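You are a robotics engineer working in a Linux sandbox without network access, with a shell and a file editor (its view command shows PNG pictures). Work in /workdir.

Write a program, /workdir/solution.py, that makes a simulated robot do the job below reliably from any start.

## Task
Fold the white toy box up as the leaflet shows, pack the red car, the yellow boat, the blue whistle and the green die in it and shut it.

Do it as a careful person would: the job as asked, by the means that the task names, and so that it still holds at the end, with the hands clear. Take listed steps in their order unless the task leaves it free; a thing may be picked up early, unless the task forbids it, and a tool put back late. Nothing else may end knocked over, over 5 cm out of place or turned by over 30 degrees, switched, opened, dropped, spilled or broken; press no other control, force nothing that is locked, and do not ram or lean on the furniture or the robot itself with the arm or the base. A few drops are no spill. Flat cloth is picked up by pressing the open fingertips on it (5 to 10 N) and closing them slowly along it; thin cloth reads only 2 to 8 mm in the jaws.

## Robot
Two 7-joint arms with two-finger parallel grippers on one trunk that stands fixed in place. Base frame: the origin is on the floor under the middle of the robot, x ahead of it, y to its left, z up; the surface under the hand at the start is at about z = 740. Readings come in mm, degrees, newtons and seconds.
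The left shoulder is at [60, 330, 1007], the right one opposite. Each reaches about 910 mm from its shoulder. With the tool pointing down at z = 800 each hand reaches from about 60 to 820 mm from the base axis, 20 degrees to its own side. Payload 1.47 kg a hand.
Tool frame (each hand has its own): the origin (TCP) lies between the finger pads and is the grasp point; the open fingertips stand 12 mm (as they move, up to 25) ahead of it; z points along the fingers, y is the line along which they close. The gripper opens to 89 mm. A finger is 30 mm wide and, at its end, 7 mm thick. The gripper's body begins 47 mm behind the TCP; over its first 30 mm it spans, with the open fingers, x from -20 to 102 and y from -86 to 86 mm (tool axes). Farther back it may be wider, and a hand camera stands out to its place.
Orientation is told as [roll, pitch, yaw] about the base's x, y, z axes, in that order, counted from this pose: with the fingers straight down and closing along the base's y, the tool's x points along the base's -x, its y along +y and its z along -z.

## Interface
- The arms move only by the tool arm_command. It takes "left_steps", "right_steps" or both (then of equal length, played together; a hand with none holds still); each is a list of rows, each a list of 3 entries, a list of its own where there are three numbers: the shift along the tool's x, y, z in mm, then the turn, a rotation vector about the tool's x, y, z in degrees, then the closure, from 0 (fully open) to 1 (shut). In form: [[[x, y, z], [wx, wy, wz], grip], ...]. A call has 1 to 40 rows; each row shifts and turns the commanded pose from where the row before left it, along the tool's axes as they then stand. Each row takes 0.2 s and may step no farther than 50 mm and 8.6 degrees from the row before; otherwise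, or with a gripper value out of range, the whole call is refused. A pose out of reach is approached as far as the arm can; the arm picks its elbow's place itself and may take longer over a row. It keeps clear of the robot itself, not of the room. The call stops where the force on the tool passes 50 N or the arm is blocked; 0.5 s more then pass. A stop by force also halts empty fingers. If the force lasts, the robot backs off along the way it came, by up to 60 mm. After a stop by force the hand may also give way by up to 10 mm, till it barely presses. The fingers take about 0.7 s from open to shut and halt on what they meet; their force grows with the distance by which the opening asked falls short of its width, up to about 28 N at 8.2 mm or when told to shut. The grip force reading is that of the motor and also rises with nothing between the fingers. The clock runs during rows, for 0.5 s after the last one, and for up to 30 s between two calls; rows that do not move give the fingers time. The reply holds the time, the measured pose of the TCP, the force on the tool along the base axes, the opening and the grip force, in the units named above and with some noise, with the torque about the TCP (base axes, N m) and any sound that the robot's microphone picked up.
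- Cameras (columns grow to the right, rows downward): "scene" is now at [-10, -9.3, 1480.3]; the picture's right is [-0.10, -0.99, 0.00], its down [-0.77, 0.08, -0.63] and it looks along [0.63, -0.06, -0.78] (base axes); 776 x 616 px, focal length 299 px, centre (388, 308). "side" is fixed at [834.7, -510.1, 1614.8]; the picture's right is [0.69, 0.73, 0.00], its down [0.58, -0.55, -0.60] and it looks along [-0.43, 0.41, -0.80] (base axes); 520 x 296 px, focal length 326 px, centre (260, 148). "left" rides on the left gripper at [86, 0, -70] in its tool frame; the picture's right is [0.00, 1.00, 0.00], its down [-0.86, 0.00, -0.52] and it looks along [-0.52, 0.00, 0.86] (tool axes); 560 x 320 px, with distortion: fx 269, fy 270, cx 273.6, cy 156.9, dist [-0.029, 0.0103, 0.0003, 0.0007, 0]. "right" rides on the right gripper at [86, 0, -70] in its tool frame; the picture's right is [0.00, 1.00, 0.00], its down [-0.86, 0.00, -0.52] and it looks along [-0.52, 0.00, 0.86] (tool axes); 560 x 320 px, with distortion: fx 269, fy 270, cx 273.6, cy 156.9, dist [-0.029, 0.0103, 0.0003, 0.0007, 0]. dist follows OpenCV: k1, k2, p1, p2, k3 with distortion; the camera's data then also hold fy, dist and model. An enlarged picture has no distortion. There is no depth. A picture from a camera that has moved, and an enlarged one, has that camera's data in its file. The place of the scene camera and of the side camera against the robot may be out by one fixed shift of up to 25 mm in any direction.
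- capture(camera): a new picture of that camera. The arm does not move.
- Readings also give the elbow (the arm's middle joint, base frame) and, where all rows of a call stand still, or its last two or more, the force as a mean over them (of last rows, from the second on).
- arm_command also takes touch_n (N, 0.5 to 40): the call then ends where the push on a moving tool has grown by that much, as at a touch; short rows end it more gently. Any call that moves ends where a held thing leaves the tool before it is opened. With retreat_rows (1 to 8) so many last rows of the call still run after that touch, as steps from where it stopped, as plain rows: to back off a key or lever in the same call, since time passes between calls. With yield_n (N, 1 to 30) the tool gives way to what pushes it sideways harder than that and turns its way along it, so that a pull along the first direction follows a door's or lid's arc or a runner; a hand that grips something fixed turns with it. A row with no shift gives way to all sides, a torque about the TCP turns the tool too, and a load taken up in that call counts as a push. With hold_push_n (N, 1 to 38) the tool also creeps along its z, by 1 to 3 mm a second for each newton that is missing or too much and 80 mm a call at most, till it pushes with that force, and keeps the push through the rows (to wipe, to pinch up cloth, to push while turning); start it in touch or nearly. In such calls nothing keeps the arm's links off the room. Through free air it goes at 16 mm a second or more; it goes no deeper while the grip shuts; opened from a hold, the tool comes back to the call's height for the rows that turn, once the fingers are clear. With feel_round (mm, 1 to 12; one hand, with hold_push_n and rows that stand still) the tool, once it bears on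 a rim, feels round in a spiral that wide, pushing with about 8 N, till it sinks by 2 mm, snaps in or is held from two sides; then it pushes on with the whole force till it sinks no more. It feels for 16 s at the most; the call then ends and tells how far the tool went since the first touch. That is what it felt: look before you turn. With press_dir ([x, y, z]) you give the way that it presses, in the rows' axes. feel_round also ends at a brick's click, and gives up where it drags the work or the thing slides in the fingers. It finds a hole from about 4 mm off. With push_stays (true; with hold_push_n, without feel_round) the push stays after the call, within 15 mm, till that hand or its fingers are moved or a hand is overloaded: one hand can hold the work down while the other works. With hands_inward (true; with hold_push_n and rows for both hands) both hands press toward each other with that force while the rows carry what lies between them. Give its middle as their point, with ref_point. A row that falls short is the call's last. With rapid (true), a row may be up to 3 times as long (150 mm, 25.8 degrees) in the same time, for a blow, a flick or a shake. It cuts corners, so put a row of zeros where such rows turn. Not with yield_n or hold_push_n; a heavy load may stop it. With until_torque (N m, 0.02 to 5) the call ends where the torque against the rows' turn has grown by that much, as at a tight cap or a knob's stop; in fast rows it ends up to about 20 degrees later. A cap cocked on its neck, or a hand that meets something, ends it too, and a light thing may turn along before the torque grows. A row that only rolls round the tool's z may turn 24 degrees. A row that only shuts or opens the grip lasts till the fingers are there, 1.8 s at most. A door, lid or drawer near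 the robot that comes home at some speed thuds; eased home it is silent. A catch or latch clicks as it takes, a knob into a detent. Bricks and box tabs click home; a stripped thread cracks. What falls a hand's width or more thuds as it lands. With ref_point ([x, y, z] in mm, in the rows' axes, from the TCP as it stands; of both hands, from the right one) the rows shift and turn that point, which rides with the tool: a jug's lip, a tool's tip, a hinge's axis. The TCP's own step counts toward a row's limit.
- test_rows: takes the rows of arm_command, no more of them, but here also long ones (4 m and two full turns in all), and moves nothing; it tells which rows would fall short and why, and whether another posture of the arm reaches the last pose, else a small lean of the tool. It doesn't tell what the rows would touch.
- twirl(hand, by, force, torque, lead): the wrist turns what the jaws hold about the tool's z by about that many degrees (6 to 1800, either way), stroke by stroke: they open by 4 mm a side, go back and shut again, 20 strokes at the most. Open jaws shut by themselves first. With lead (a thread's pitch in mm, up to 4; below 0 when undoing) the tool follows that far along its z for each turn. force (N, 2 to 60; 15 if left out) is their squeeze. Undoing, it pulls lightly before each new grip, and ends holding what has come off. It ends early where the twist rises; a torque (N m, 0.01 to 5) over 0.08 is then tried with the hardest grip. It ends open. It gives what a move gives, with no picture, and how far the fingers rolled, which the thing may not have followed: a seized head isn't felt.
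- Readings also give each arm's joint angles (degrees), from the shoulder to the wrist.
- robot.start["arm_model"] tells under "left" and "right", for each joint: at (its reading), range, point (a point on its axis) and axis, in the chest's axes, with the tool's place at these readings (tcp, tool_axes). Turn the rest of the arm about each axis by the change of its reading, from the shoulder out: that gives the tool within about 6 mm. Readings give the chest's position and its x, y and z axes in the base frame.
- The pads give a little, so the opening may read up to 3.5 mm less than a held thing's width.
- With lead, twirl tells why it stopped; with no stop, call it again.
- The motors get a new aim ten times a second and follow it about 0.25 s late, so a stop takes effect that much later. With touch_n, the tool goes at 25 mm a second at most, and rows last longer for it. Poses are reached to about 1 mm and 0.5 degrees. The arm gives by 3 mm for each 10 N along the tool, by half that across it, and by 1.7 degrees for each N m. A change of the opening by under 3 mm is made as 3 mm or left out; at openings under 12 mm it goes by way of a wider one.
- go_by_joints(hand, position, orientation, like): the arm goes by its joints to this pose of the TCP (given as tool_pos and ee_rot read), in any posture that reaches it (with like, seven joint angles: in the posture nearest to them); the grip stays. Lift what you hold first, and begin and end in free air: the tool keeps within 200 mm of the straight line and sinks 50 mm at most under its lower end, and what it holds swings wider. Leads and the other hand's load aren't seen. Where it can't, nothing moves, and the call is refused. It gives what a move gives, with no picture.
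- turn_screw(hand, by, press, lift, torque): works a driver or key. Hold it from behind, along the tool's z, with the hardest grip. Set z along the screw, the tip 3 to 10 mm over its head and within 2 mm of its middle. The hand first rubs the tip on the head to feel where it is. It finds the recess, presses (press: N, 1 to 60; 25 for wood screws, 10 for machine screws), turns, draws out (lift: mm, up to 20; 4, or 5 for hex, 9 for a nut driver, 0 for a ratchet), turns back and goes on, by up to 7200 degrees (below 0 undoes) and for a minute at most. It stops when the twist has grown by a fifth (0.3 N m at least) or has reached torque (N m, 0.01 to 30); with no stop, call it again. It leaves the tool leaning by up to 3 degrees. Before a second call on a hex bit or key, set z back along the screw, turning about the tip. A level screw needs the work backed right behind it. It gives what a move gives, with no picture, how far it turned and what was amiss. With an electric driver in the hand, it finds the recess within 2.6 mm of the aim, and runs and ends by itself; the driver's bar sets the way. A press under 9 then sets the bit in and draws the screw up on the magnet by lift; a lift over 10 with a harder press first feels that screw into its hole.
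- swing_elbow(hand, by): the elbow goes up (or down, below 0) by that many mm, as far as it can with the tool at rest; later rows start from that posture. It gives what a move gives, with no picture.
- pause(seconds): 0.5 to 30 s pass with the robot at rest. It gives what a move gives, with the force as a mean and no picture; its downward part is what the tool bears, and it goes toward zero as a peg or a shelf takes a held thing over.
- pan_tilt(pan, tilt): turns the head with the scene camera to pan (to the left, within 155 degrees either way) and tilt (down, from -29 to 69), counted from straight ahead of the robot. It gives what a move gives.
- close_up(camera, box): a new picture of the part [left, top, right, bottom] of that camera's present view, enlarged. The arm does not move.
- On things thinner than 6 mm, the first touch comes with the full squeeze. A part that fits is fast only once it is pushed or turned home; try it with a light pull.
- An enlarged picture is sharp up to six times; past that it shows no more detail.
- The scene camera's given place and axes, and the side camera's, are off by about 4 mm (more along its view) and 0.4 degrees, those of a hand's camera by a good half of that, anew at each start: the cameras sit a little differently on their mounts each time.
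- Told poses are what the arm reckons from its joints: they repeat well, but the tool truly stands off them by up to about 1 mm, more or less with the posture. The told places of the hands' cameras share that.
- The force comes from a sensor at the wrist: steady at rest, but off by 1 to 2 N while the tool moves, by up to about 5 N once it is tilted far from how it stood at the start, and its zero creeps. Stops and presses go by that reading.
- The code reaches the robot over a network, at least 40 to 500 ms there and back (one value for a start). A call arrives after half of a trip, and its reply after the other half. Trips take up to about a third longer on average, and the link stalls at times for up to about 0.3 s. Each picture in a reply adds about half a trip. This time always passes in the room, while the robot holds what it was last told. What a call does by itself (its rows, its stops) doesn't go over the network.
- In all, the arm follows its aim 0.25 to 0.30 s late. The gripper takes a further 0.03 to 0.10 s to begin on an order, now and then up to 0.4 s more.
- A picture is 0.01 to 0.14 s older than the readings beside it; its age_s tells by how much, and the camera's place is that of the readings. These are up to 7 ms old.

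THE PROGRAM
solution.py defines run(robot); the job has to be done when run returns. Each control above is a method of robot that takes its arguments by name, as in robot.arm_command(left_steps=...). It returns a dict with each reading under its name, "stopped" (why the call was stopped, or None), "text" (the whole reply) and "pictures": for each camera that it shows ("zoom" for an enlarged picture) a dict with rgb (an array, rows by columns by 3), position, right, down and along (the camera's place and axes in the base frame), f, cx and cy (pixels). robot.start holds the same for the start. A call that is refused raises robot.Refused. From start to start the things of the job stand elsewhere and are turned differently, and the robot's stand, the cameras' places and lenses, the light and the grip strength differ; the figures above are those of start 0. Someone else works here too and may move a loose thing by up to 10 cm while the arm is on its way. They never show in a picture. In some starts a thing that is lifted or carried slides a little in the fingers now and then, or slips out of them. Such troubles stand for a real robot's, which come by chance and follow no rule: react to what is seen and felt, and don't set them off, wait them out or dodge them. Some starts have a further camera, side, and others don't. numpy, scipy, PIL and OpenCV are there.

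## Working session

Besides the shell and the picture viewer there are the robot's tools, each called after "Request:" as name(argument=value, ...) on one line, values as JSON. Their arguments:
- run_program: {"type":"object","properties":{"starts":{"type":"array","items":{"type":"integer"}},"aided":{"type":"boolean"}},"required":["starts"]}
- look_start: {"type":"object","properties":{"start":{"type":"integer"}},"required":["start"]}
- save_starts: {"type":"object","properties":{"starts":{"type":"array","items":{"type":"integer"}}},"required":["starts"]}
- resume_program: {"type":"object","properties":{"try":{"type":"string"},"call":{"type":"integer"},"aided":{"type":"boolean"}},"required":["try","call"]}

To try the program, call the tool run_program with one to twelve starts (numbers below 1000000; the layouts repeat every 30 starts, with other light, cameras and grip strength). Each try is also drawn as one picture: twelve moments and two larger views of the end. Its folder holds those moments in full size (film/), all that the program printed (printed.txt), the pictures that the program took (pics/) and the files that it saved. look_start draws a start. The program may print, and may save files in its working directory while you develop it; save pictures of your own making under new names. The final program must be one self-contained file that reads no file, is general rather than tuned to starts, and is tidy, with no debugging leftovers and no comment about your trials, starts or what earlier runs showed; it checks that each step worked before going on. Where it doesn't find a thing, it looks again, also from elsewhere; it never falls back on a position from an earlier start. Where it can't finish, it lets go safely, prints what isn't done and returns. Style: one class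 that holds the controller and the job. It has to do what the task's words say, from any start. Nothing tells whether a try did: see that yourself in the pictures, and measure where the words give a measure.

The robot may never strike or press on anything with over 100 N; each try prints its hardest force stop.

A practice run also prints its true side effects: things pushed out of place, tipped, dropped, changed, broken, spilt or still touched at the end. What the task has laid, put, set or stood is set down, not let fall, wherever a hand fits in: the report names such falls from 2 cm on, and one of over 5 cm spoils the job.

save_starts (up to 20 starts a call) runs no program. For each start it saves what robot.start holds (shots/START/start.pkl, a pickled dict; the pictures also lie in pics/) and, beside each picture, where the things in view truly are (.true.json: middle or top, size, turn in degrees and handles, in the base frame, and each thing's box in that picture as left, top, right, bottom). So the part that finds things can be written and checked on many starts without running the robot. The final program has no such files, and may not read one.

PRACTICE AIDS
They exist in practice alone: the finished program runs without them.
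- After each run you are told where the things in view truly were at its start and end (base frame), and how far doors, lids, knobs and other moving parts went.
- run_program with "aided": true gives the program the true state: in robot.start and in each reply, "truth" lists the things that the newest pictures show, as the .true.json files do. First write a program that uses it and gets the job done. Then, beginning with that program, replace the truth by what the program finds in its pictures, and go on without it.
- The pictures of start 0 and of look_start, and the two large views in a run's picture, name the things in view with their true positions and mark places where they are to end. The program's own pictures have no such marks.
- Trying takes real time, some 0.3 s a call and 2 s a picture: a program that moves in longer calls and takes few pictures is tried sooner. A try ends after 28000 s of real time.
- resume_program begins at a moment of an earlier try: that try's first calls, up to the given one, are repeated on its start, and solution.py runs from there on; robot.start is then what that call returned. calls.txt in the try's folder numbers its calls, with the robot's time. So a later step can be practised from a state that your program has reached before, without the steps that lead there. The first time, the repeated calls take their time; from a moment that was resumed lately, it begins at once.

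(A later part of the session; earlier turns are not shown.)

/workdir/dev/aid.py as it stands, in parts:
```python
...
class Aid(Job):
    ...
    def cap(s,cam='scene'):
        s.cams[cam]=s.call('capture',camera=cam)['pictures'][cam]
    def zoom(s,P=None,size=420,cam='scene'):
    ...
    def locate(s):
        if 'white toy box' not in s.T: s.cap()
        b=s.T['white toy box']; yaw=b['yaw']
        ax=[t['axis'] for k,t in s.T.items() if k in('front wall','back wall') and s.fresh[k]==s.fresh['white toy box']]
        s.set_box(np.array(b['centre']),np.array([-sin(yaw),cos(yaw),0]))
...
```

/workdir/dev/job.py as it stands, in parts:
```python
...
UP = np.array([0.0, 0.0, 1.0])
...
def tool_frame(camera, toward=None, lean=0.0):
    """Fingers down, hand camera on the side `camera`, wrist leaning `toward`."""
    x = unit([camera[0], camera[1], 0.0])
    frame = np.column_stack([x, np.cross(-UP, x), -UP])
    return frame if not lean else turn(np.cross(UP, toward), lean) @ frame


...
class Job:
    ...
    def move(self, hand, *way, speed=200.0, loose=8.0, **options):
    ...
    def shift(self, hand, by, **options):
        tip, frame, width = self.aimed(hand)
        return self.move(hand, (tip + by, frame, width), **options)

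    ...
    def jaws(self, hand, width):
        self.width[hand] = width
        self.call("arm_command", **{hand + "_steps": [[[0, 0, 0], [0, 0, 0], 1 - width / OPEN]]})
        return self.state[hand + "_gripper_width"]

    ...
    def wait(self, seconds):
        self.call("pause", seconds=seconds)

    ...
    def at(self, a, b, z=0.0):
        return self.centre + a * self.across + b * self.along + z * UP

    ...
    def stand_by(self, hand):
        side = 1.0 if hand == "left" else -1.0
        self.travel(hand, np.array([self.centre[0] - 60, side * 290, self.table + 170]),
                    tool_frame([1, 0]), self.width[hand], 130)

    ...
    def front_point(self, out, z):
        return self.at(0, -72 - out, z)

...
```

```bash
cd /workdir && cat dev/job.py
```

```text
import cv2
import numpy as np
from scipy.spatial.transform import Rotation

UP = np.array([0.0, 0.0, 1.0])
HANDS = ("left", "right")
OPEN = 89.0
FINGER = 15.0
SHOULDER = {"left": np.array([60.0, 330.0, 1007.0]), "right": np.array([60.0, -330.0, 1007.0])}


def unit(v):
    v = np.asarray(v, float)
    return v / np.linalg.norm(v)


def turn(axis, degrees):
    return Rotation.from_rotvec(unit(axis) * np.radians(degrees)).as_matrix()


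def cos(degrees):
    return np.cos(np.radians(degrees))


def sin(degrees):
    return np.sin(np.radians(degrees))


def heading(v):
    return np.degrees(np.arctan2(v[1], v[0]))


def tool_frame(camera, toward=None, lean=0.0):
    """Fingers down, hand camera on the side `camera`, wrist leaning `toward`."""
    x = unit([camera[0], camera[1], 0.0])
    frame = np.column_stack([x, np.cross(-UP, x), -UP])
    return frame if not lean else turn(np.cross(UP, toward), lean) @ frame


def tip_reach(width):
    """How far the fingertips stand ahead of the TCP at this opening."""
    return np.sqrt(55.0 ** 2 - (width / 2 - 8.2) ** 2) - 30.8


class Trouble(Exception):
    """A step did not work."""


class Job:
    def __init__(self, robot):
        self.robot = robot
        self.state = dict(robot.start)
        self.table = 740.0
        self.pressed = {}
        self.aim = {h: self.pose(h) for h in HANDS}
        self.width = {h: float(np.clip(self.state[h + "_gripper_width"], 0, OPEN)) for h in HANDS}

    # ------------------------------------------------------------ motion
    def call(self, control, **arguments):
        reply = getattr(self.robot, control)(**arguments)
        self.state.update(reply)
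        return reply

    def pose(self, hand):
        angles = Rotation.from_euler("xyz", self.state[hand + "_ee_rot"], degrees=True)
        return np.array(self.state[hand + "_tool_pos"], float), angles.as_matrix() @ np.diag([-1.0, 1.0, -1.0])

    def force(self, hand):
        return np.array(self.state[hand + "_force"], float)

    def tip(self, hand):
        place, frame = self.pose(hand)
        return place + frame[:, 2] * tip_reach(self.state[hand + "_gripper_width"])

    def split(self, hand, frame):
        """A tool frame as (lean vector, heading of the camera), clear of the wrist's dead angle."""
        axis = np.cross(-UP, frame[:, 2])
        size = np.linalg.norm(axis)
        lean = axis / max(size, 1e-9) * np.arctan2(size, -frame[2, 2])
        azimuth = heading(Rotation.from_rotvec(-lean).apply(frame[:, 0]))
        dead = 160.0 if hand == "left" else 200.0
        return np.r_[lean, (azimuth - dead) % 360 + dead - 360]

    def rows(self, hand, way, speed):
        """Rows through waypoints (fingertip place, frame, opening), and where they end."""
        (place, frame), width = self.aim[hand], self.width[hand]
        rows = []
        for goal, goal_frame, goal_width in way:
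            start, start_width = place + frame[:, 2] * tip_reach(width), width
            a, b = self.split(hand, frame), self.split(hand, goal_frame)
            swing = np.degrees(np.linalg.norm(b[:3] - a[:3])) + abs(b[3] - a[3])
            count = int(np.ceil(max(np.linalg.norm(goal - start) / (0.2 * speed), abs(goal_width - width) / (0.2 * speed),
                                    swing / min(8.0, 0.2 * speed), 1.0)))
            for share in np.arange(1, count + 1) / count:
                c = a + (b - a) * share
                new_frame = Rotation.from_rotvec(c[:3]).as_matrix() @ tool_frame([cos(c[3]), sin(c[3])])
                width = start_width + (goal_width - start_width) * share
                new_place = start + (goal - start) * share - new_frame[:, 2] * tip_reach(width)
                rows.append([(frame.T @ (new_place - place)).tolist(),
                             Rotation.from_matrix(frame.T @ new_frame).as_rotvec(degrees=True).tolist(),
                             float(np.clip(1 - width / OPEN, 0, 1))])
                place, frame = new_place, new_frame
        return rows, (place, frame), width

    def move(self, hand, *way, speed=200.0, loose=8.0, **options):
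        rows, end, width = self.rows(hand, way, speed)
        for i in range(0, len(rows), 40):
            reply = self.call("arm_command", **{hand + "_steps": rows[i:i + 40]}, **options)
            if reply["stopped"]:
                break
        self.width[hand] = width
        miss = np.linalg.norm(self.pose(hand)[0] - end[0])
        self.aim[hand] = end
        if reply["stopped"] or miss > loose or "hold_push_n" in options:
            self.aim[hand] = self.pose(hand)
            if "hold_push_n" not in options and "touch_n" not in options:
                raise Trouble("the %s hand did not get there: %s" % (hand, reply["stopped"] or "%.0f mm short" % miss))
        return reply

    def aimed(self, hand):
        place, frame = self.aim[hand]
        return place + frame[:, 2] * tip_reach(self.width[hand]), frame, self.width[hand]

    def shift(self, hand, by, **options):
        tip, frame, width = self.aimed(hand)
        return self.move(hand, (tip + by, frame, width), **options)

    def settle(self, hand):
        """Take the measured pose of an unloaded hand as its aim."""
        self.aim[hand] = self.pose(hand)

    def jaws(self, hand, width):
        self.width[hand] = width
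        self.call("arm_command", **{hand + "_steps": [[[0, 0, 0], [0, 0, 0], 1 - width / OPEN]]})
        return self.state[hand + "_gripper_width"]

    def push(self, hand, direction, newtons, steps, **options):
        """Force-controlled push along `direction` while the tool makes these steps."""
        frame = self.aim[hand][1]
        grip = 1 - self.width[hand] / OPEN
        rows = [[(frame.T @ step).tolist(), [0, 0, 0], grip] for step in steps]
        reply = self.call("arm_command", **{hand + "_steps": rows}, hold_push_n=newtons,
                          press_dir=(frame.T @ direction).tolist(), **options)
        self.aim[hand] = (self.pose(hand)[0], frame)
        return reply

    def travel(self, hand, goal, frame, width, height=100.0):
        """Up, across and down to a fingertip place."""
        tip, now, opening = self.aimed(hand)
        level = self.table + height
        if np.linalg.norm((goal - tip)[:2]) < 8 and np.allclose(frame, now, atol=0.03):
            return self.move(hand, (goal, frame, width))
        way = [(np.r_[tip[:2], level], now, opening)] if tip[2] < level - 3 else []
        way.append((np.r_[goal[:2], max(level, goal[2])], frame, width))
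        if goal[2] < level - 3:
            way.append((goal, frame, width))
        self.tuck_elbow(hand)
        self.move(hand, *way)

    def elbow_out(self, hand):
        """How far the elbow stands outside the upright plane through shoulder and wrist."""
        place, frame = self.pose(hand)
        normal = unit(np.cross(UP, place - 250 * frame[:, 2] - SHOULDER[hand]))
        return (np.array(self.state[hand + "_elbow"]) - SHOULDER[hand]) @ normal * (1 if hand == "left" else -1)

    def tuck_elbow(self, hand):
        if abs(self.elbow_out(hand)) > 50:
            self.call("swing_elbow", hand=hand, by=150)
            self.settle(hand)

    def wait(self, seconds):
        self.call("pause", seconds=seconds)

    # ------------------------------------------------------------ box frame
    def set_box(self, centre, along):
        """`along` points from the front wall to the lid; `across` away from the robot."""
        self.centre = np.r_[centre[:2], self.table]
        self.along = unit(np.r_[along[:2], 0.0])
        across = np.cross(self.along, UP)
        self.across = across if across[0] > 0 else -across
        self.front_hand, self.lid_hand = HANDS if self.along[1] < 0 else HANDS[::-1]

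    def at(self, a, b, z=0.0):
        return self.centre + a * self.across + b * self.along + z * UP

    def outward(self, hand):
        return self.along if hand == self.lid_hand else -self.along

    def stand_by(self, hand):
        side = 1.0 if hand == "left" else -1.0
        self.travel(hand, np.array([self.centre[0] - 60, side * 290, self.table + 170]),
                    tool_frame([1, 0]), self.width[hand], 130)

    # ------------------------------------------------------------ folding moves
    def yielding(self, hand, place):
        """The shift of the aim that adds one newton of downward push, and no sideways one."""
        arm = place - SHOULDER[hand]
        reach = np.linalg.norm(arm[:2])
        return -UP * 0.15 + 1.5e-6 * reach * (arm[2] * np.r_[arm[:2], 0] / reach - reach * UP)

    def press(self, hand, newtons):
        """Press straight down from just above a surface; returns the shift of the aim."""
        idle, tip = self.force(hand)[2], self.aimed(hand)[0]
        step = self.yielding(hand, tip)
        self.move(hand, (tip - 3 * UP, *self.aimed(hand)[1:]),
                  (tip - 3 * UP + step * newtons, *self.aimed(hand)[1:]), speed=30, loose=45)
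        for _ in range(2):
            missing = newtons - (self.force(hand)[2] - idle)
            if abs(missing) > 2 + 0.05 * newtons:
                self.shift(hand, step * np.clip(missing, -12, 12), speed=30, loose=45)
        return self.aimed(hand)[0] - tip

    def hold_down(self, hand, a, b, lean=25.0, newtons=32.0, camera=None):
        frame = tool_frame(self.across if camera is None else camera, self.outward(hand), lean)
        self.travel(hand, self.at(a, b, 5 + 7 * sin(lean)), frame, 0.0)
        self.pressed[hand] = self.press(hand, newtons)

    def let_up(self, hand):
        tip, frame, width = self.aimed(hand)
        tip = tip - self.pressed.pop(hand)
        self.move(hand, (tip, frame, width), (tip + 10 * UP, frame, width), speed=60)

    def lift_edge(self, hand, edge, inward, length, frame):
        """Push on the free edge of a lying panel and rise with it, so that it buckles up to about 43 degrees."""
        start = edge - inward * (FINGER + 4) + 3 * UP
        for _ in range(6):
            self.travel(hand, start, frame, 0.0)
            idle = self.force(hand)
            self.press(hand, 3)
            self.push(hand, inward, 7, [np.zeros(3)] * 7)
            if self.ride_up(hand, inward, length, idle):
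                return
            print("slipped")
            self.settle(hand)
            self.move(hand, (np.r_[start[:2], self.tip(hand)[2] + 4] - inward * 3, frame, 0.0), speed=80)
        raise Trouble("a panel keeps slipping off the finger")

    def ride_up(self, hand, inward, length, idle):
        """Follow the arc of a panel's edge with a steady push. False if the edge slips off."""
        ground = self.tip(hand)[2]
        while True:
            force, height = self.force(hand) - idle, max(self.tip(hand)[2] - ground, 0)
            if height > 0.62 * length:
                return -force @ inward > 1.5
            if -force @ inward < 2:
                return False
            heights = height + (np.linspace(0, min(9, 0.68 * length - height), 5) if height > 1 else np.array([0, 2.5]))
            runs = np.sqrt(length ** 2 - height ** 2) - np.sqrt(length ** 2 - heights ** 2)
            firmer = np.clip(0.2 * (8 + force @ inward), -0.6, 1) + (0.2 * force[2] * inward[0] if height <= 1 else 0)
            tip, frame, width = self.aimed(hand)
            self.move(hand, *[(tip + (z - height) * UP + (run + firmer) * inward, frame, width)
                              for z, run in zip(heights[1:], runs[1:])], speed=30, loose=40)

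    def pry(self, hand, crease, inward, length, camera):
        """Raise a flat panel past upright. Returns the felt crease."""
        frame = tool_frame(camera)
        self.lift_edge(hand, crease - inward * length, inward, length, frame)
        tip = self.tip(hand)
        angle = np.degrees(np.arcsin(min((tip[2] - self.table) / length, 1)))
        hinge = np.r_[(tip + inward * (FINGER + length * cos(angle)))[:2], self.table]
        self.move(hand, *[(hinge - inward * (FINGER + length * cos(t)) + UP * (length * sin(t) - 4), frame, 0.0)
                          for t in (58, 70, 82, 94, 104)], speed=50, loose=15)
        self.move(hand, (hinge - inward * (0.45 * length + FINGER) + UP * (length - 8), frame, 0.0),
                  (hinge - inward * (length + FINGER) + UP * 0.65 * length, frame, 0.0), speed=100, loose=15)
        self.settle(hand)
        return hinge

    def overfold(self, hand, hinge, inward, length, camera, angle, seconds):
        """Sweep a raised panel over to `angle` and hold it there, so that it stays upright."""
        frame = tool_frame(camera)
        radius = length - 12

        def touching(t, r):
            return hinge - inward * (r * cos(t) + sin(t) + FINGER) + UP * (1 + r * sin(t) - cos(t)), frame, 0.0

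        start = (hinge - inward * (length + FINGER) + UP * 0.35 * length, frame, 0.0)
        arc = [(hinge - inward * (FINGER + 7) + UP * (radius - 12), frame, 0.0), touching(115, radius - 7)]
        arc += [touching(t, radius) for t in np.linspace(132, angle, 3)]
        self.move(hand, start, *arc, speed=60, loose=15)
        self.wait(seconds)
        self.move(hand, *arc[-2::-1], start, speed=80)

    def fold_panel(self, hand, crease, inward, length, camera, angle, seconds=8):
        hinge = self.pry(hand, crease, inward, length, camera)
        self.overfold(hand, hinge, inward, length, camera, angle, seconds)

    def fold_side(self, side):
        worker, holder = self.front_hand, self.lid_hand
        self.locate()
        self.hold_down(holder, -side * 50, 40)
        self.fold_panel(worker, self.at(side * 86, -20), -side * self.across, 52.3, self.across, 152)
        self.shift(worker, 80 * UP)
        self.let_up(holder)

    def move_box(self, centre):
        """Take the blank by its near side wall and slide it square to the robot."""
        hand = self.front_hand
        self.locate()
        lean = -4.0
        grasp = self.at(-86 - 20 * sin(lean), 0, 21)
        frame = tool_frame(self.outward(hand), -self.across, lean)
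        self.travel(hand, grasp, frame, 36.0)
        self.jaws(hand, 0.0)
        goal_along = np.array([0, np.sign(self.along[1]), 0])
        twist = (heading(goal_along) - heading(self.along) + 180) % 360 - 180
        tip = self.aimed(hand)[0]
        way = []
        for share in np.linspace(0, 1, 6)[1:]:
            spin = turn(UP, twist * share)
            middle = self.centre + (np.r_[centre, self.table] - self.centre) * share
            way.append((middle + spin @ (tip - self.centre), spin @ frame, 0.0))
        self.move(hand, *way, speed=60)
        self.jaws(hand, 36.0)
        self.shift(hand, 80 * UP)

    def fold_ear(self, hand, side, end):
        """Sweep an ear in about its upright crease and hold it there."""
        frame = tool_frame(self.across)

        def touching(t):
            a, b = 86 - 38 * sin(t) + 16 * cos(t), 69.7 + 38 * cos(t) + 16 * sin(t)
            return self.at(side * a, end * b, 14), frame, 0.0

        self.travel(hand, *touching(-34))
        self.move(hand, *[touching(t) for t in np.linspace(0, 140 if end > 0 else 150, 11)], speed=70)
        self.wait(8)
        self.move(hand, *[touching(t) for t in (125, 105, 85, 62)], speed=100)
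        self.shift(hand, 60 * UP)

    def fold_ears(self, end):
        holder = self.front_hand if end > 0 else self.lid_hand
        worker = self.lid_hand if end > 0 else self.front_hand
        self.locate()
        self.stand_by(worker)
        self.hold_down(holder, 0, -end * 45, lean=20, newtons=12)
        for side in (-1, 1):
            self.fold_ear(worker, side, end)
        self.let_up(holder)

    def front_point(self, out, z):
        return self.at(0, -72 - out, z)

    def raise_front(self):
        """Stand the inner wall up, pinch it and carry it over the front crease, which raises the front wall."""
        hand = self.front_hand
        self.fold_panel(hand, self.front_point(54, 0), self.along, 54, -self.along, 140, 2)
        frame = tool_frame(self.across)
        self.travel(hand, self.front_point(58, 26), frame, 44.0)
        self.move(hand, (self.front_point(55, 26), frame, 0.0), speed=60)
        self.move(hand, *[(self.front_point(55 * cos(t), 23 + 55.5 * sin(t)), frame, 0.0) for t in range(10, 91, 10)], speed=40, loose=15)
        self.wait(5)
        self.move(hand, *[(self.front_point(55 * cos(t), 23 + 55.5 * sin(t)), frame, 0.0) for t in (80, 70, 60)], speed=60, loose=15)
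        self.jaws(hand, 40.0)
        self.shift(hand, 45 * UP)

    def roll_over(self):
        hand = self.front_hand

        def straddle(out, z, lean, width):
            frame = tool_frame(self.across, -self.along, lean)
            gap = frame[:, 1] * np.sign(frame[:, 1] @ -self.along)
            return self.front_point(out, z) + gap * width / 2, frame, width

        self.travel(hand, *straddle(75, 72, 0, 40), height=115)
        for p in [(10, 72, 15, 40), (-15, 68, 25, 40), (-30, 60, 25, 38), (-32, 52, 22, 37), (-31, 38, 10, 34), (-29, 22, 0, 31), (-20, 14, 0, 22)]:
            self.move(hand, straddle(*p), speed=40)
        self.zoom()
        self.move(hand, straddle(-2, 14, 0, 0), speed=20)
        self.wait(1)
        self.jaws(hand, 24.0)
        self.shift(hand, 80 * UP)

    def fold_front(self):
        self.locate()
        self.stand_by(self.front_hand)
        self.hold_down(self.lid_hand, 0, 48)
        self.raise_front()
        self.zoom()
        self.roll_over()
        self.let_up(self.lid_hand)

    def fold_lid_flaps(self):
        worker, holder = self.lid_hand, self.front_hand
        self.locate()
        self.stand_by(worker)
        self.hold_down(holder, 0, 160, lean=20)
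        self.fold_panel(worker, self.at(0, 261.1), -self.along, 44.4, self.along, 150)
        self.shift(worker, 80 * UP)
        for side in (-1, 1):
            self.let_up(holder)
            self.hold_down(holder, -side * 40, 143)
            self.fold_panel(worker, self.at(side * 82.5, 212), -side * self.across, 45, self.across, 148)
            self.shift(worker, 80 * UP)
        self.let_up(holder)
```

```bash
cd /workdir && cat dev/aid.py mk2.sh last.sh && ./last.sh | cut -c1-150 | tail -30; ls runs | tail -5
```

```text
np.set_printoptions(precision=1, suppress=True, linewidth=220)
SHORT={'right side':'Rs','left side':'Ls','front wall':'fw','wall top':'top','inner wall':'in','back wall':'bw','lid':'lid','lid flap':'flap','left lid wing':'Lw','right lid wing':'Rw','left front ear':'Lfe','right front ear':'Rfe','left back ear':'Lbe','right back ear':'Rbe'}
class Aid(Job):
    verbose=True
    def __init__(s,robot):
        s.T={}; s.fresh={}; s.n=0; s.shown={}; s.cams=dict(robot.start.get('pictures') or {})
        super().__init__(robot); s.note(robot.start)
        for h in HANDS:
            if s.width[h]<3: s.width[h]=0.
    def note(s,r):
        for t in r.get('truth') or []:
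            k=t['name'].replace('white toy box ',''); s.T[k]=t; s.fresh[k]=s.n
    def call(s,control,**a):
        r=super().call(control,**a); s.n+=1; s.note(r)
        extra=[(k,str(r[k])[:120]) for k in r if k not in ('stopped','text','truth','pictures','clock','chest position','chest axes','head pan, tilt') and not k.startswith(('left_','right_')) and 'joints allow' not in k and not k.startswith('stop')]
        if s.verbose or extra or (r.get('stopped') and 'touch_n' not in a):
            hs=[h for h in HANDS if h+'_steps' in a or a.get('hand')==h]
            txt=''
            for h in hs:
                t=s.tip(h)
                if hasattr(s,'centre'): t=np.array([(t-s.centre)@v for v in (s.across,s.along,UP)])
                txt+=' %s%s w%.0f e%.0f'%(h[0],t,s.state[h+'_gripper_width'],abs(s.state[h+'_elbow'][1]))
            ch={SHORT[k]:t['now'] for k,t in s.T.items() if 'now' in t and abs(t['now']-s.shown.get(k,0))>.9}
            for k,t in s.T.items():
                if 'now' in t and SHORT[k] in ch: s.shown[k]=t['now']
            b=s.T.get('white toy box'); bt=''
            if b and (b['centre'],b['yaw'],b['tilt'])!=s.shown.get('box'): s.shown['box']=(b['centre'],b['yaw'],b['tilt']); bt='box%s %.0f/%.0f'%(np.array(b['centre']).astype(int),b['yaw'],b['tilt'])
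            if control not in('capture','close_up') or ch or bt:
                print('%d %.0fs%s%s L%s R%s'%(s.n,s.state['clock'],'' if control=='arm_command' else ' '+control,txt,s.force('left').round().astype(int),s.force('right').round().astype(int)),' '.join('%s=%.0f'%kv for kv in ch.items()),bt,(r.get('stopped') or '')[:70],extra or '')
        return r
    def angles(s):
        print('ANGLES',' '.join('%s=%.1f'%(SHORT[k],s.T[k]['now']) for k in SHORT if k in s.T))
    def cap(s,cam='scene'):
        s.cams[cam]=s.call('capture',camera=cam)['pictures'][cam]
    def zoom(s,P=None,size=420,cam='scene'):
        P=s.at(0,30,30) if P is None else P
        if cam not in s.cams or cam in HANDS: s.cap(cam)
        c=s.cams[cam]
        d=np.asarray(P,float)-c['position']; z=d@np.array(c['along'])
        u=c['cx']+c['f']*(d@np.array(c['right']))/z; v=c['cy']+c['f']*(d@np.array(c['down']))/z
        H,W=c['rgb'].shape[:2]; w=c['f']*size/z/2; hh=w*H/W
        u=np.clip(u,w,W-w); v=np.clip(v,hh,H-hh)
        s.call('close_up',camera=cam,box=[int(u-w),int(v-hh),int(u+w),int(v+hh)])
    def locate(s):
        if 'white toy box' not in s.T: s.cap()
        b=s.T['white toy box']; yaw=b['yaw']
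        ax=[t['axis'] for k,t in s.T.items() if k in('front wall','back wall') and s.fresh[k]==s.fresh['white toy box']]
        s.set_box(np.array(b['centre']),np.array([-sin(yaw),cos(yaw),0]))
    def unwind(s):
        for h,y in (('left',260),('right',-260)):
            s.call('go_by_joints',hand=h,position=[430.,y,1000.],orientation=[0,0,180.],like=[10.,5,0,100,0,75,15])
            s.settle(h); print(s.state[h+'_joint angles'])


def staged(robot,body):
    """dev: log to a file so that the reply stays short"""
    import contextlib,traceback
    with open('log.txt','w') as f, contextlib.redirect_stdout(f):
        j=Aid(robot)
        try: body(j)
        except Exception:
            print(traceback.format_exc()[-500:])
            try: j.zoom()
            except Exception: pass
        j.angles()
    print(''.join(open('log.txt').readlines()[-2:]))
def run(robot): staged(robot,body)
#!/bin/bash
cat /workdir/dev/job.py /workdir/dev/aid.py - > /workdir/solution.py
python3 -m py_compile /workdir/solution.py
#!/bin/bash
# last.sh [from] [to]: printed output of the newest run
d=$(ls -d /workdir/runs/* | tail -1); date +%T; echo $d; sed -n "${1:-1},${2:-400}p" $d/log.txt | cut -c1-230
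45 250s l[  -1.1 -187.9   33.8] w0 e328 L[0 0 0] R[-2 -1 31] fw=2 top=6 in=45   
46 253s l[  -2.  -106.8   28.9] w0 e305 L[0 1 1] R[-1 -1 30] fw=6 top=14 in=131   
47 256s pause L[0 1 1] R[-2 -1 31] fw=4   
48 259s l[  -1.9 -191.8   18.8] w0 e330 L[0 0 0] R[-2 -1 31] fw=-0 top=6 in=74   
49 263s l[  -0.7 -129.9   25.6] w44 e328 L[0 0 0] R[-2 -1 32]    
50 266s l[  -0.1 -127.8   25.7] w2 e327 L[0 2 0] R[-1 -1 31] in=83   
51 270s l[ -0.4 -72.1  80.8] w2 e313 L[-2  2  6] R[-1 -1 30] fw=89 top=2 in=-0   
52 276s pause L[-2  1  5] R[-1 -1 31]    
53 277s l[ -0.2 -99.5  73.2] w2 e319 L[-3  3  6] R[-1 -1 31] fw=59 top=4 in=27   
54 279s l[ -0.1 -99.3  73.5] w40 e318 L[0 0 0] R[-1 -1 31] fw=49   
55 280s l[ -0.3 -99.9 116. ] w40 e317 L[0 0 0] R[-1 -1 30]    
57 283s l[   0.1 -166.9   72.2] w40 e330 L[0 0 0] R[-2 -1 31]    
58 285s l[   0.6 -101.9   66.9] w40 e335 L[0 1 1] R[-2 -1 31] fw=73 top=7 in=45   
59 287s l[ -0.1 -75.9  60.1] w40 e348 L[0 1 1] R[-2 -1 31] fw=89 top=8 in=53   
60 289s l[  0.1 -59.6  51.5] w37 e346 L[1 1 1] R[-2 -1 31] top=11 in=78   
61 290s l[  0.3 -57.   44.1] w37 e339 L[0 0 1] R[-1  0 30] Lfe=90 top=12 in=91   
62 292s l[ -0.7 -57.7  34.5] w34 e311 L[ 0 -1  1] R[-2  0 31] top=14 in=111   
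63 294s l[  0.8 -58.2  23. ] w32 e290 L[ 0 -1  3] R[-2 -1 31] fw=90 top=19 in=123   
64 296s l[  0.1 -62.   14.9] w22 e291 L[-1 -1  1] R[1 0 3] Ls=87 top=33 in=124 box[520  50 741] -179/0 stopped in row 2 (left hand): the held thing le
e 379, in fold_front
    self.roll_over()
    ~~~~~~~~~~~~~~^^
  File "solution.py", line 366, in roll_over
    self.move(hand, straddle(*p), speed=40)
    ~~~~~~~~~^^^^^^^^^^^^^^^^^^^^^^^^^^^^^^
  File "solution.py", line 117, in move
    raise Trouble("the %s hand did not get there: %s" % (hand, reply["stopped"] or "%.0f mm short" % miss))
<run_path>.Trouble: the left hand did not get there: stopped in row 2 (left hand): the held thing left the tool; the commanded pose is now the measure

ANGLES Rs=87.5 Ls=87.3 fw=90.0 top=32.4 in=124.5 bw=0.0 lid=-0.2 flap=0.0 Lw=0.0 Rw=0.0 Lfe=89.6 Rfe=89.7 Lbe=81.4 Rbe=84.2
030_start1
031_start1
032_start1
033_start1
034_start1
```

View /workdir/dev/leaf.png

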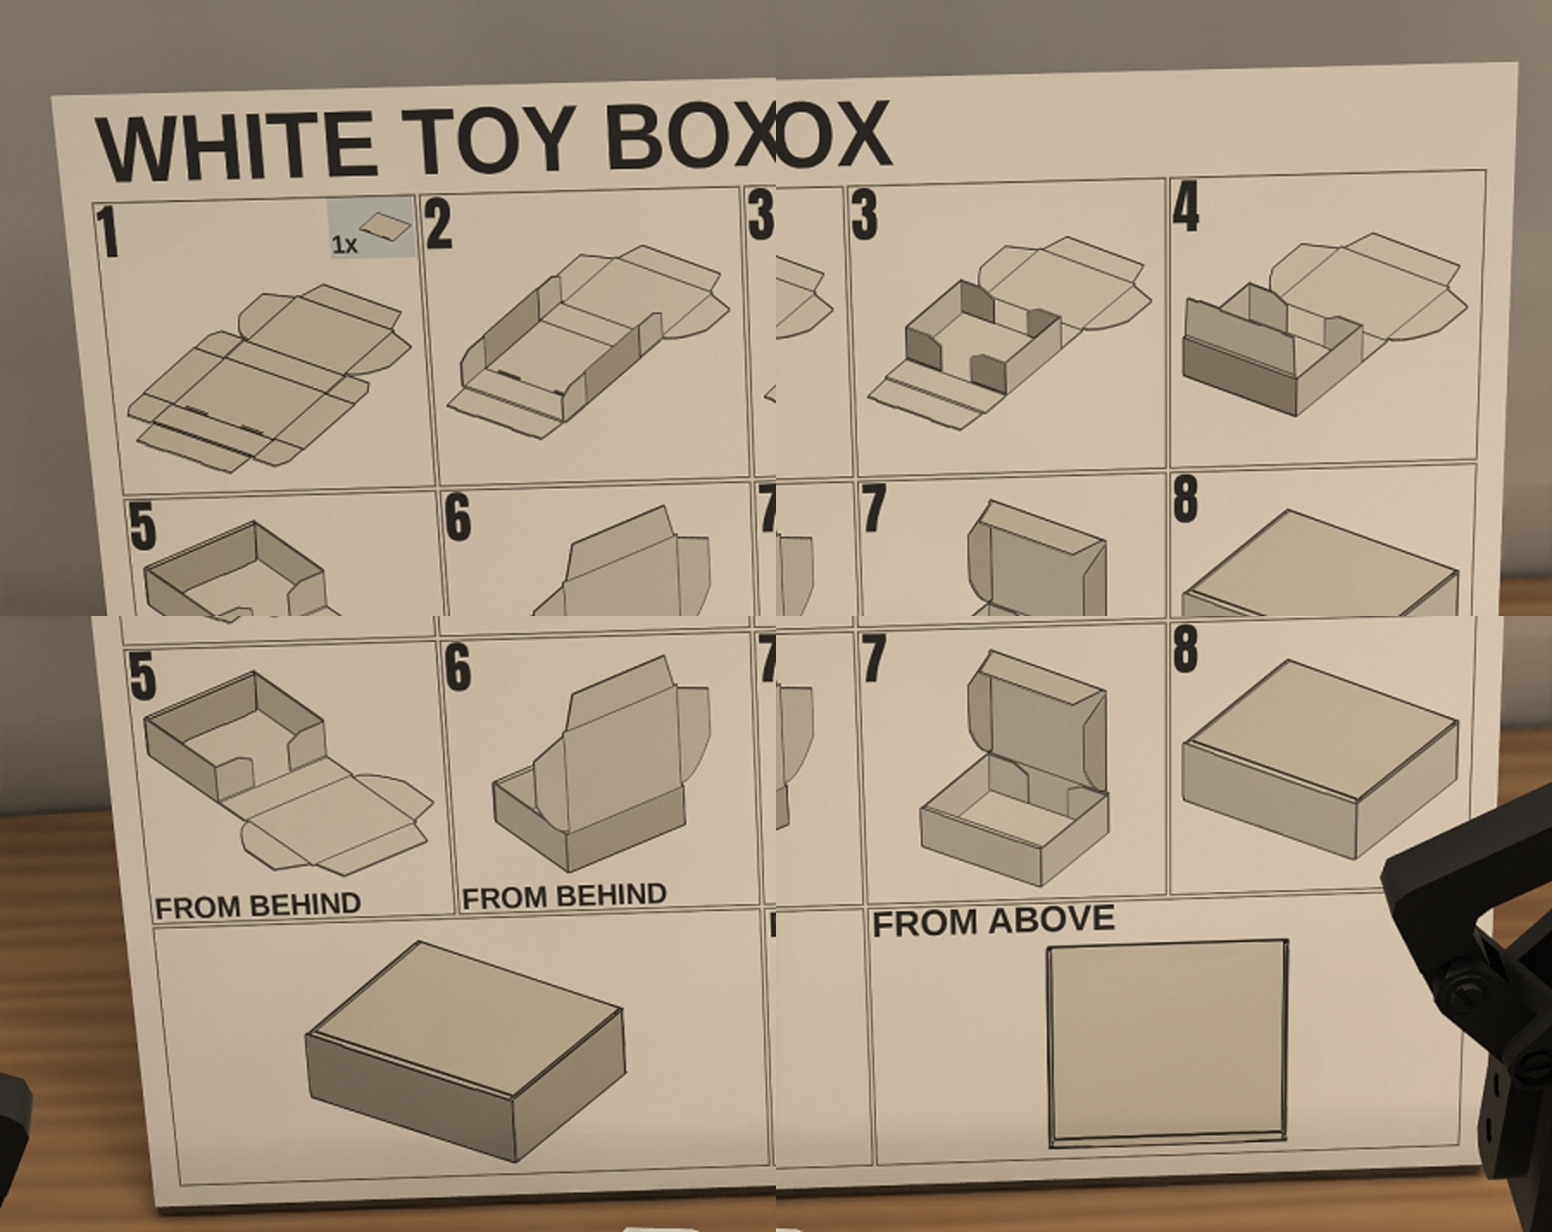

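```bash
cd /workdir && tail -12 runs/034_start1/calls.txt | cut -c1-200; ls runs/034_start1 runs/034_start1/pics
```

```text
108 279.0 s arm_command
109 280.3 s arm_command
110 280.7 s close_up
111 282.7 s arm_command
112 285.4 s arm_command
113 287.3 s arm_command
114 289.2 s arm_command
115 290.3 s arm_command
116 292.1 s arm_command
117 293.6 s arm_command
118 295.6 s arm_command
119 296.0 s close_up
runs/034_start1:
calls.txt
film
film.png
log.txt
pics
printed.txt
solution.py

runs/034_start1/pics:
072_scene.json
072_scene.png
139_zoom.json
139_zoom.png
149_zoom.json
149_zoom.png
```

```bash
cd /workdir && ./mk2.sh <<'EOF'
def body(j):
    j.cap(); j.locate()
    hand=j.front_hand
    j.width[hand]=31.
    def straddle(out, z, lean, width):
        frame = tool_frame(j.across, -j.along, lean)
        gap = frame[:, 1] * np.sign(frame[:, 1] @ -j.along)
        return j.front_point(out, z) + gap * width / 2, frame, width
    for p in [(-24,16,0,26),(-18,14,0,20),(-12,14,0,14),(-6,14,0,6),(-3,14,0,0)]:
        try: j.move(hand, straddle(*p), speed=30)
        except Trouble as e: print('T',e)
    j.wait(1)
    j.zoom()
    j.jaws(hand,24.)
    j.shift(hand,80*UP)
    j.stand_by(hand)
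    j.zoom(j.at(0,-30,20),300)
    j.zoom(j.at(0,-30,20),300,'side') if 'side' in j.cams else None
EOF
```

```text
(no output)
```

Request:
resume_program(try="034_start1", call=117, aided=true)

```text
start 1: the program ran to its end; ended at 309 s after 12 calls; force stops 0; side effects: order box is still touched; picture: runs/035_start1/film.png
truly, at the start (base frame, mm): white toy box middle [557.0, 73.0, 741.0], turned 179.0 degrees; red car middle [514.0, 417.0, 749.0], turned -73.0 degrees; white toy box inside top [557.0, 72.0, 742.0], turned 179.0 degrees; yellow boat middle [820.0, -345.0, 750.0], turned -41.0 degrees; blue whistle middle [647.0, -408.0, 748.0], turned -94.0 degrees; green die middle [678.0, 366.0, 750.0], turned 95.0 degrees; white toy box inner wall middle [561.0, 227.0, 741.0], turned to -0.0 degrees (shut 90.0, open 0.0); white toy box right front ear middle [448.0, 174.0, 741.0], turned to -0.0 degrees (shut 90.0, open 0.0); white toy box wall top middle [560.0, 199.0, 741.0], turned to -0.0 degrees (shut 90.0, open 0.0); white toy box front wall middle [559.0, 171.0, 741.0], turned to -0.0 degrees (shut 90.0, open 0.0); white toy box right lid wing middle [450.0, -121.0, 741.0], turned to 0.0 degrees (shut 90.0, open 0.0); white toy box lid flap middle [550.0, -210.0, 741.0], turned to 0.0 degrees (shut 90.0, open 0.0); white toy box right side middle [445.0, 75.0, 741.0], turned to -0.0 degrees (shut 90.0, open 0.0); white toy box left front ear middle [671.0, 169.0, 741.0], turned to -0.0 degrees (shut 90.0, open 0.0); white toy box lid middle [552.0, -120.0, 741.0], turned to 0.0 degrees (shut 90.0, open 0.0); white toy box right back ear middle [443.0, -22.0, 741.0], turned to 0.0 degrees (shut 90.0, open 0.0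)
truly, at the end (base frame, mm): white toy box middle [521.0, 50.0, 741.0], turned -179.0 degrees; red car middle [514.0, 417.0, 749.0], turned -73.0 degrees; white toy box inside top [521.0, 49.0, 742.0], turned -179.0 degrees; yellow boat middle [820.0, -345.0, 750.0], turned -41.0 degrees; blue whistle middle [647.0, -408.0, 748.0], turned -94.0 degrees; white toy box back wall middle [522.0, -48.0, 741.0], turned to 0.0 degrees (shut 90.0, open 0.0); white toy box left back ear middle [581.0, -23.0, 768.0], turned to 81.4 degrees (shut 90.0, open 0.0); white toy box right back ear middle [463.0, -24.0, 768.0], turned to 84.1 degrees (shut 90.0, open 0.0); white toy box left side middle [608.0, 51.0, 767.0], turned to 88.2 degrees (shut 90.0, open 0.0); white toy box right side middle [434.0, 48.0, 767.0], turned to 88.3 degrees (shut 90.0, open 0.0); white toy box lid middle [524.0, -143.0, 741.0], turned to -0.0 degrees (shut 90.0, open 0.0); white toy box left front ear middle [577.0, 121.0, 768.0], turned to 88.8 degrees (shut 90.0, open 0.0); white toy box right front ear middle [462.0, 119.0, 768.0], turned to 89.0 degrees (shut 90.0, open 0.0); white toy box inner wall middle [520.0, 132.0, 799.0], turned to 72.5 degrees (shut 90.0, open 0.0); white toy box front wall middle [519.0, 138.0, 762.0], turned to 51.9 degrees (shut 90.0, open 0.0); white toy box wall top middle [519.0, 154.0, 784.0], turned to 27.4 degrees (shut 90.0, open 0.0)
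truly, parts that move: white toy box inner wall turns from 90 (shut) to 0 (open) degrees: -0 at the start, -0.8 to 131.9 on the way, 72.5 at the end; white toy box right front ear turns from 90 (shut) to 0 (open) degrees: -0 at the start, -26.5 to 150.1 on the way, 89 at the end; white toy box wall top turns from 90 (shut) to 0 (open) degrees: -0 at the start, -0 to 54.8 on the way, 27.4 at the end; white toy box front wall turns from 90 (shut) to 0 (open) degrees: -0 at the start, -0.1 to 90.5 on the way, 51.9 at the end; white toy box right lid wing turns from 90 (shut) to 0 (open) degrees: 0 at the start, 0 to 0 on the way, 0 at the end; white toy box lid flap turns from 90 (shut) to 0 (open) degrees: 0 at the start, 0 to 0 on the way, 0 at the end; white toy box right side turns from 90 (shut) to 0 (open) degrees: -0 at the start, -0 to 91.8 on the way, 88.3 at the end; white toy box left front ear turns from 90 (shut) to 0 (open) degrees: -0 at the start, -12.6 to 149.7 on the way, 88.8 at the end
11 309s l[ -55.8 -242.3  169.3] w24 e320 L[0 0 0] R[1 0 4]    
ANGLES Rs=88.3 Ls=88.2 fw=51.9 top=27.4 in=72.5 bw=0.0 lid=-0.0 Lfe=88.8 Rfe=89.0 Lbe=81.4 Rbe=84.1
```

```bash
cd /workdir && ./last.sh | cut -c1-200; ls runs/035_start1/pics
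```

```text
11:08:28
/workdir/runs/035_start1
1 294s capture L[ 0 -1  3] R[-2 -1 31] in=123 top=20 fw=90 Lbe=81 Rfe=90 Rbe=84 Lfe=90 Ls=86 Rs=87 box[520  49 741] -179/0  [('taken', '')]
2 295s l[ -0.1 -60.4  16.6] w26 e290 L[ 0 -2  3] R[-2 -1 31] in=125 top=26   
3 297s l[ -1.1 -64.3  13.2] w19 e290 L[ 0 -1  1] R[ 1 -1  3] in=127 top=35 Ls=88 box[520  50 741] -179/0 stopped in row 1 (left hand): the held thing left the tool; the comman 
T the left hand did not get there: stopped in row 1 (left hand): the held thing left the tool; the commanded pose is now the measured one
4 299s l[  0.4 -66.8  13.5] w13 e292 L[-1  0  0] R[ 1 -1  4] top=43 box[521  50 741] -179/0  
5 300s l[  0.2 -69.7  13.6] w6 e292 L[1 2 0] R[ 1 -2  4] top=53 Rs=88 box[521  49 741] -179/0  
6 301s l[  0.2 -69.7  13.3] w6 e292 L[0 2 0] R[ 0 -2  4] in=125 top=55   
7 303s pause L[0 3 0] R[ 0 -2  4]    
9 305s l[  0.9 -68.4  13.4] w24 e292 L[ 0 -1  1] R[ 1 -1  4] in=120 top=44   
10 306s l[  0.3 -69.7  93.4] w24 e300 L[0 0 0] R[1 0 3] in=72 top=27 fw=52 box[521  50 741] -179/0  
11 309s l[ -55.8 -242.3  169.3] w24 e320 L[0 0 0] R[1 0 4]    
ANGLES Rs=88.3 Ls=88.2 fw=51.9 top=27.4 in=72.5 bw=0.0 lid=-0.0 Lfe=88.8 Rfe=89.0 Lbe=81.4 Rbe=84.1
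151_scene.json
151_scene.png
158_zoom.json
158_zoom.png
162_zoom.json
162_zoom.png
```

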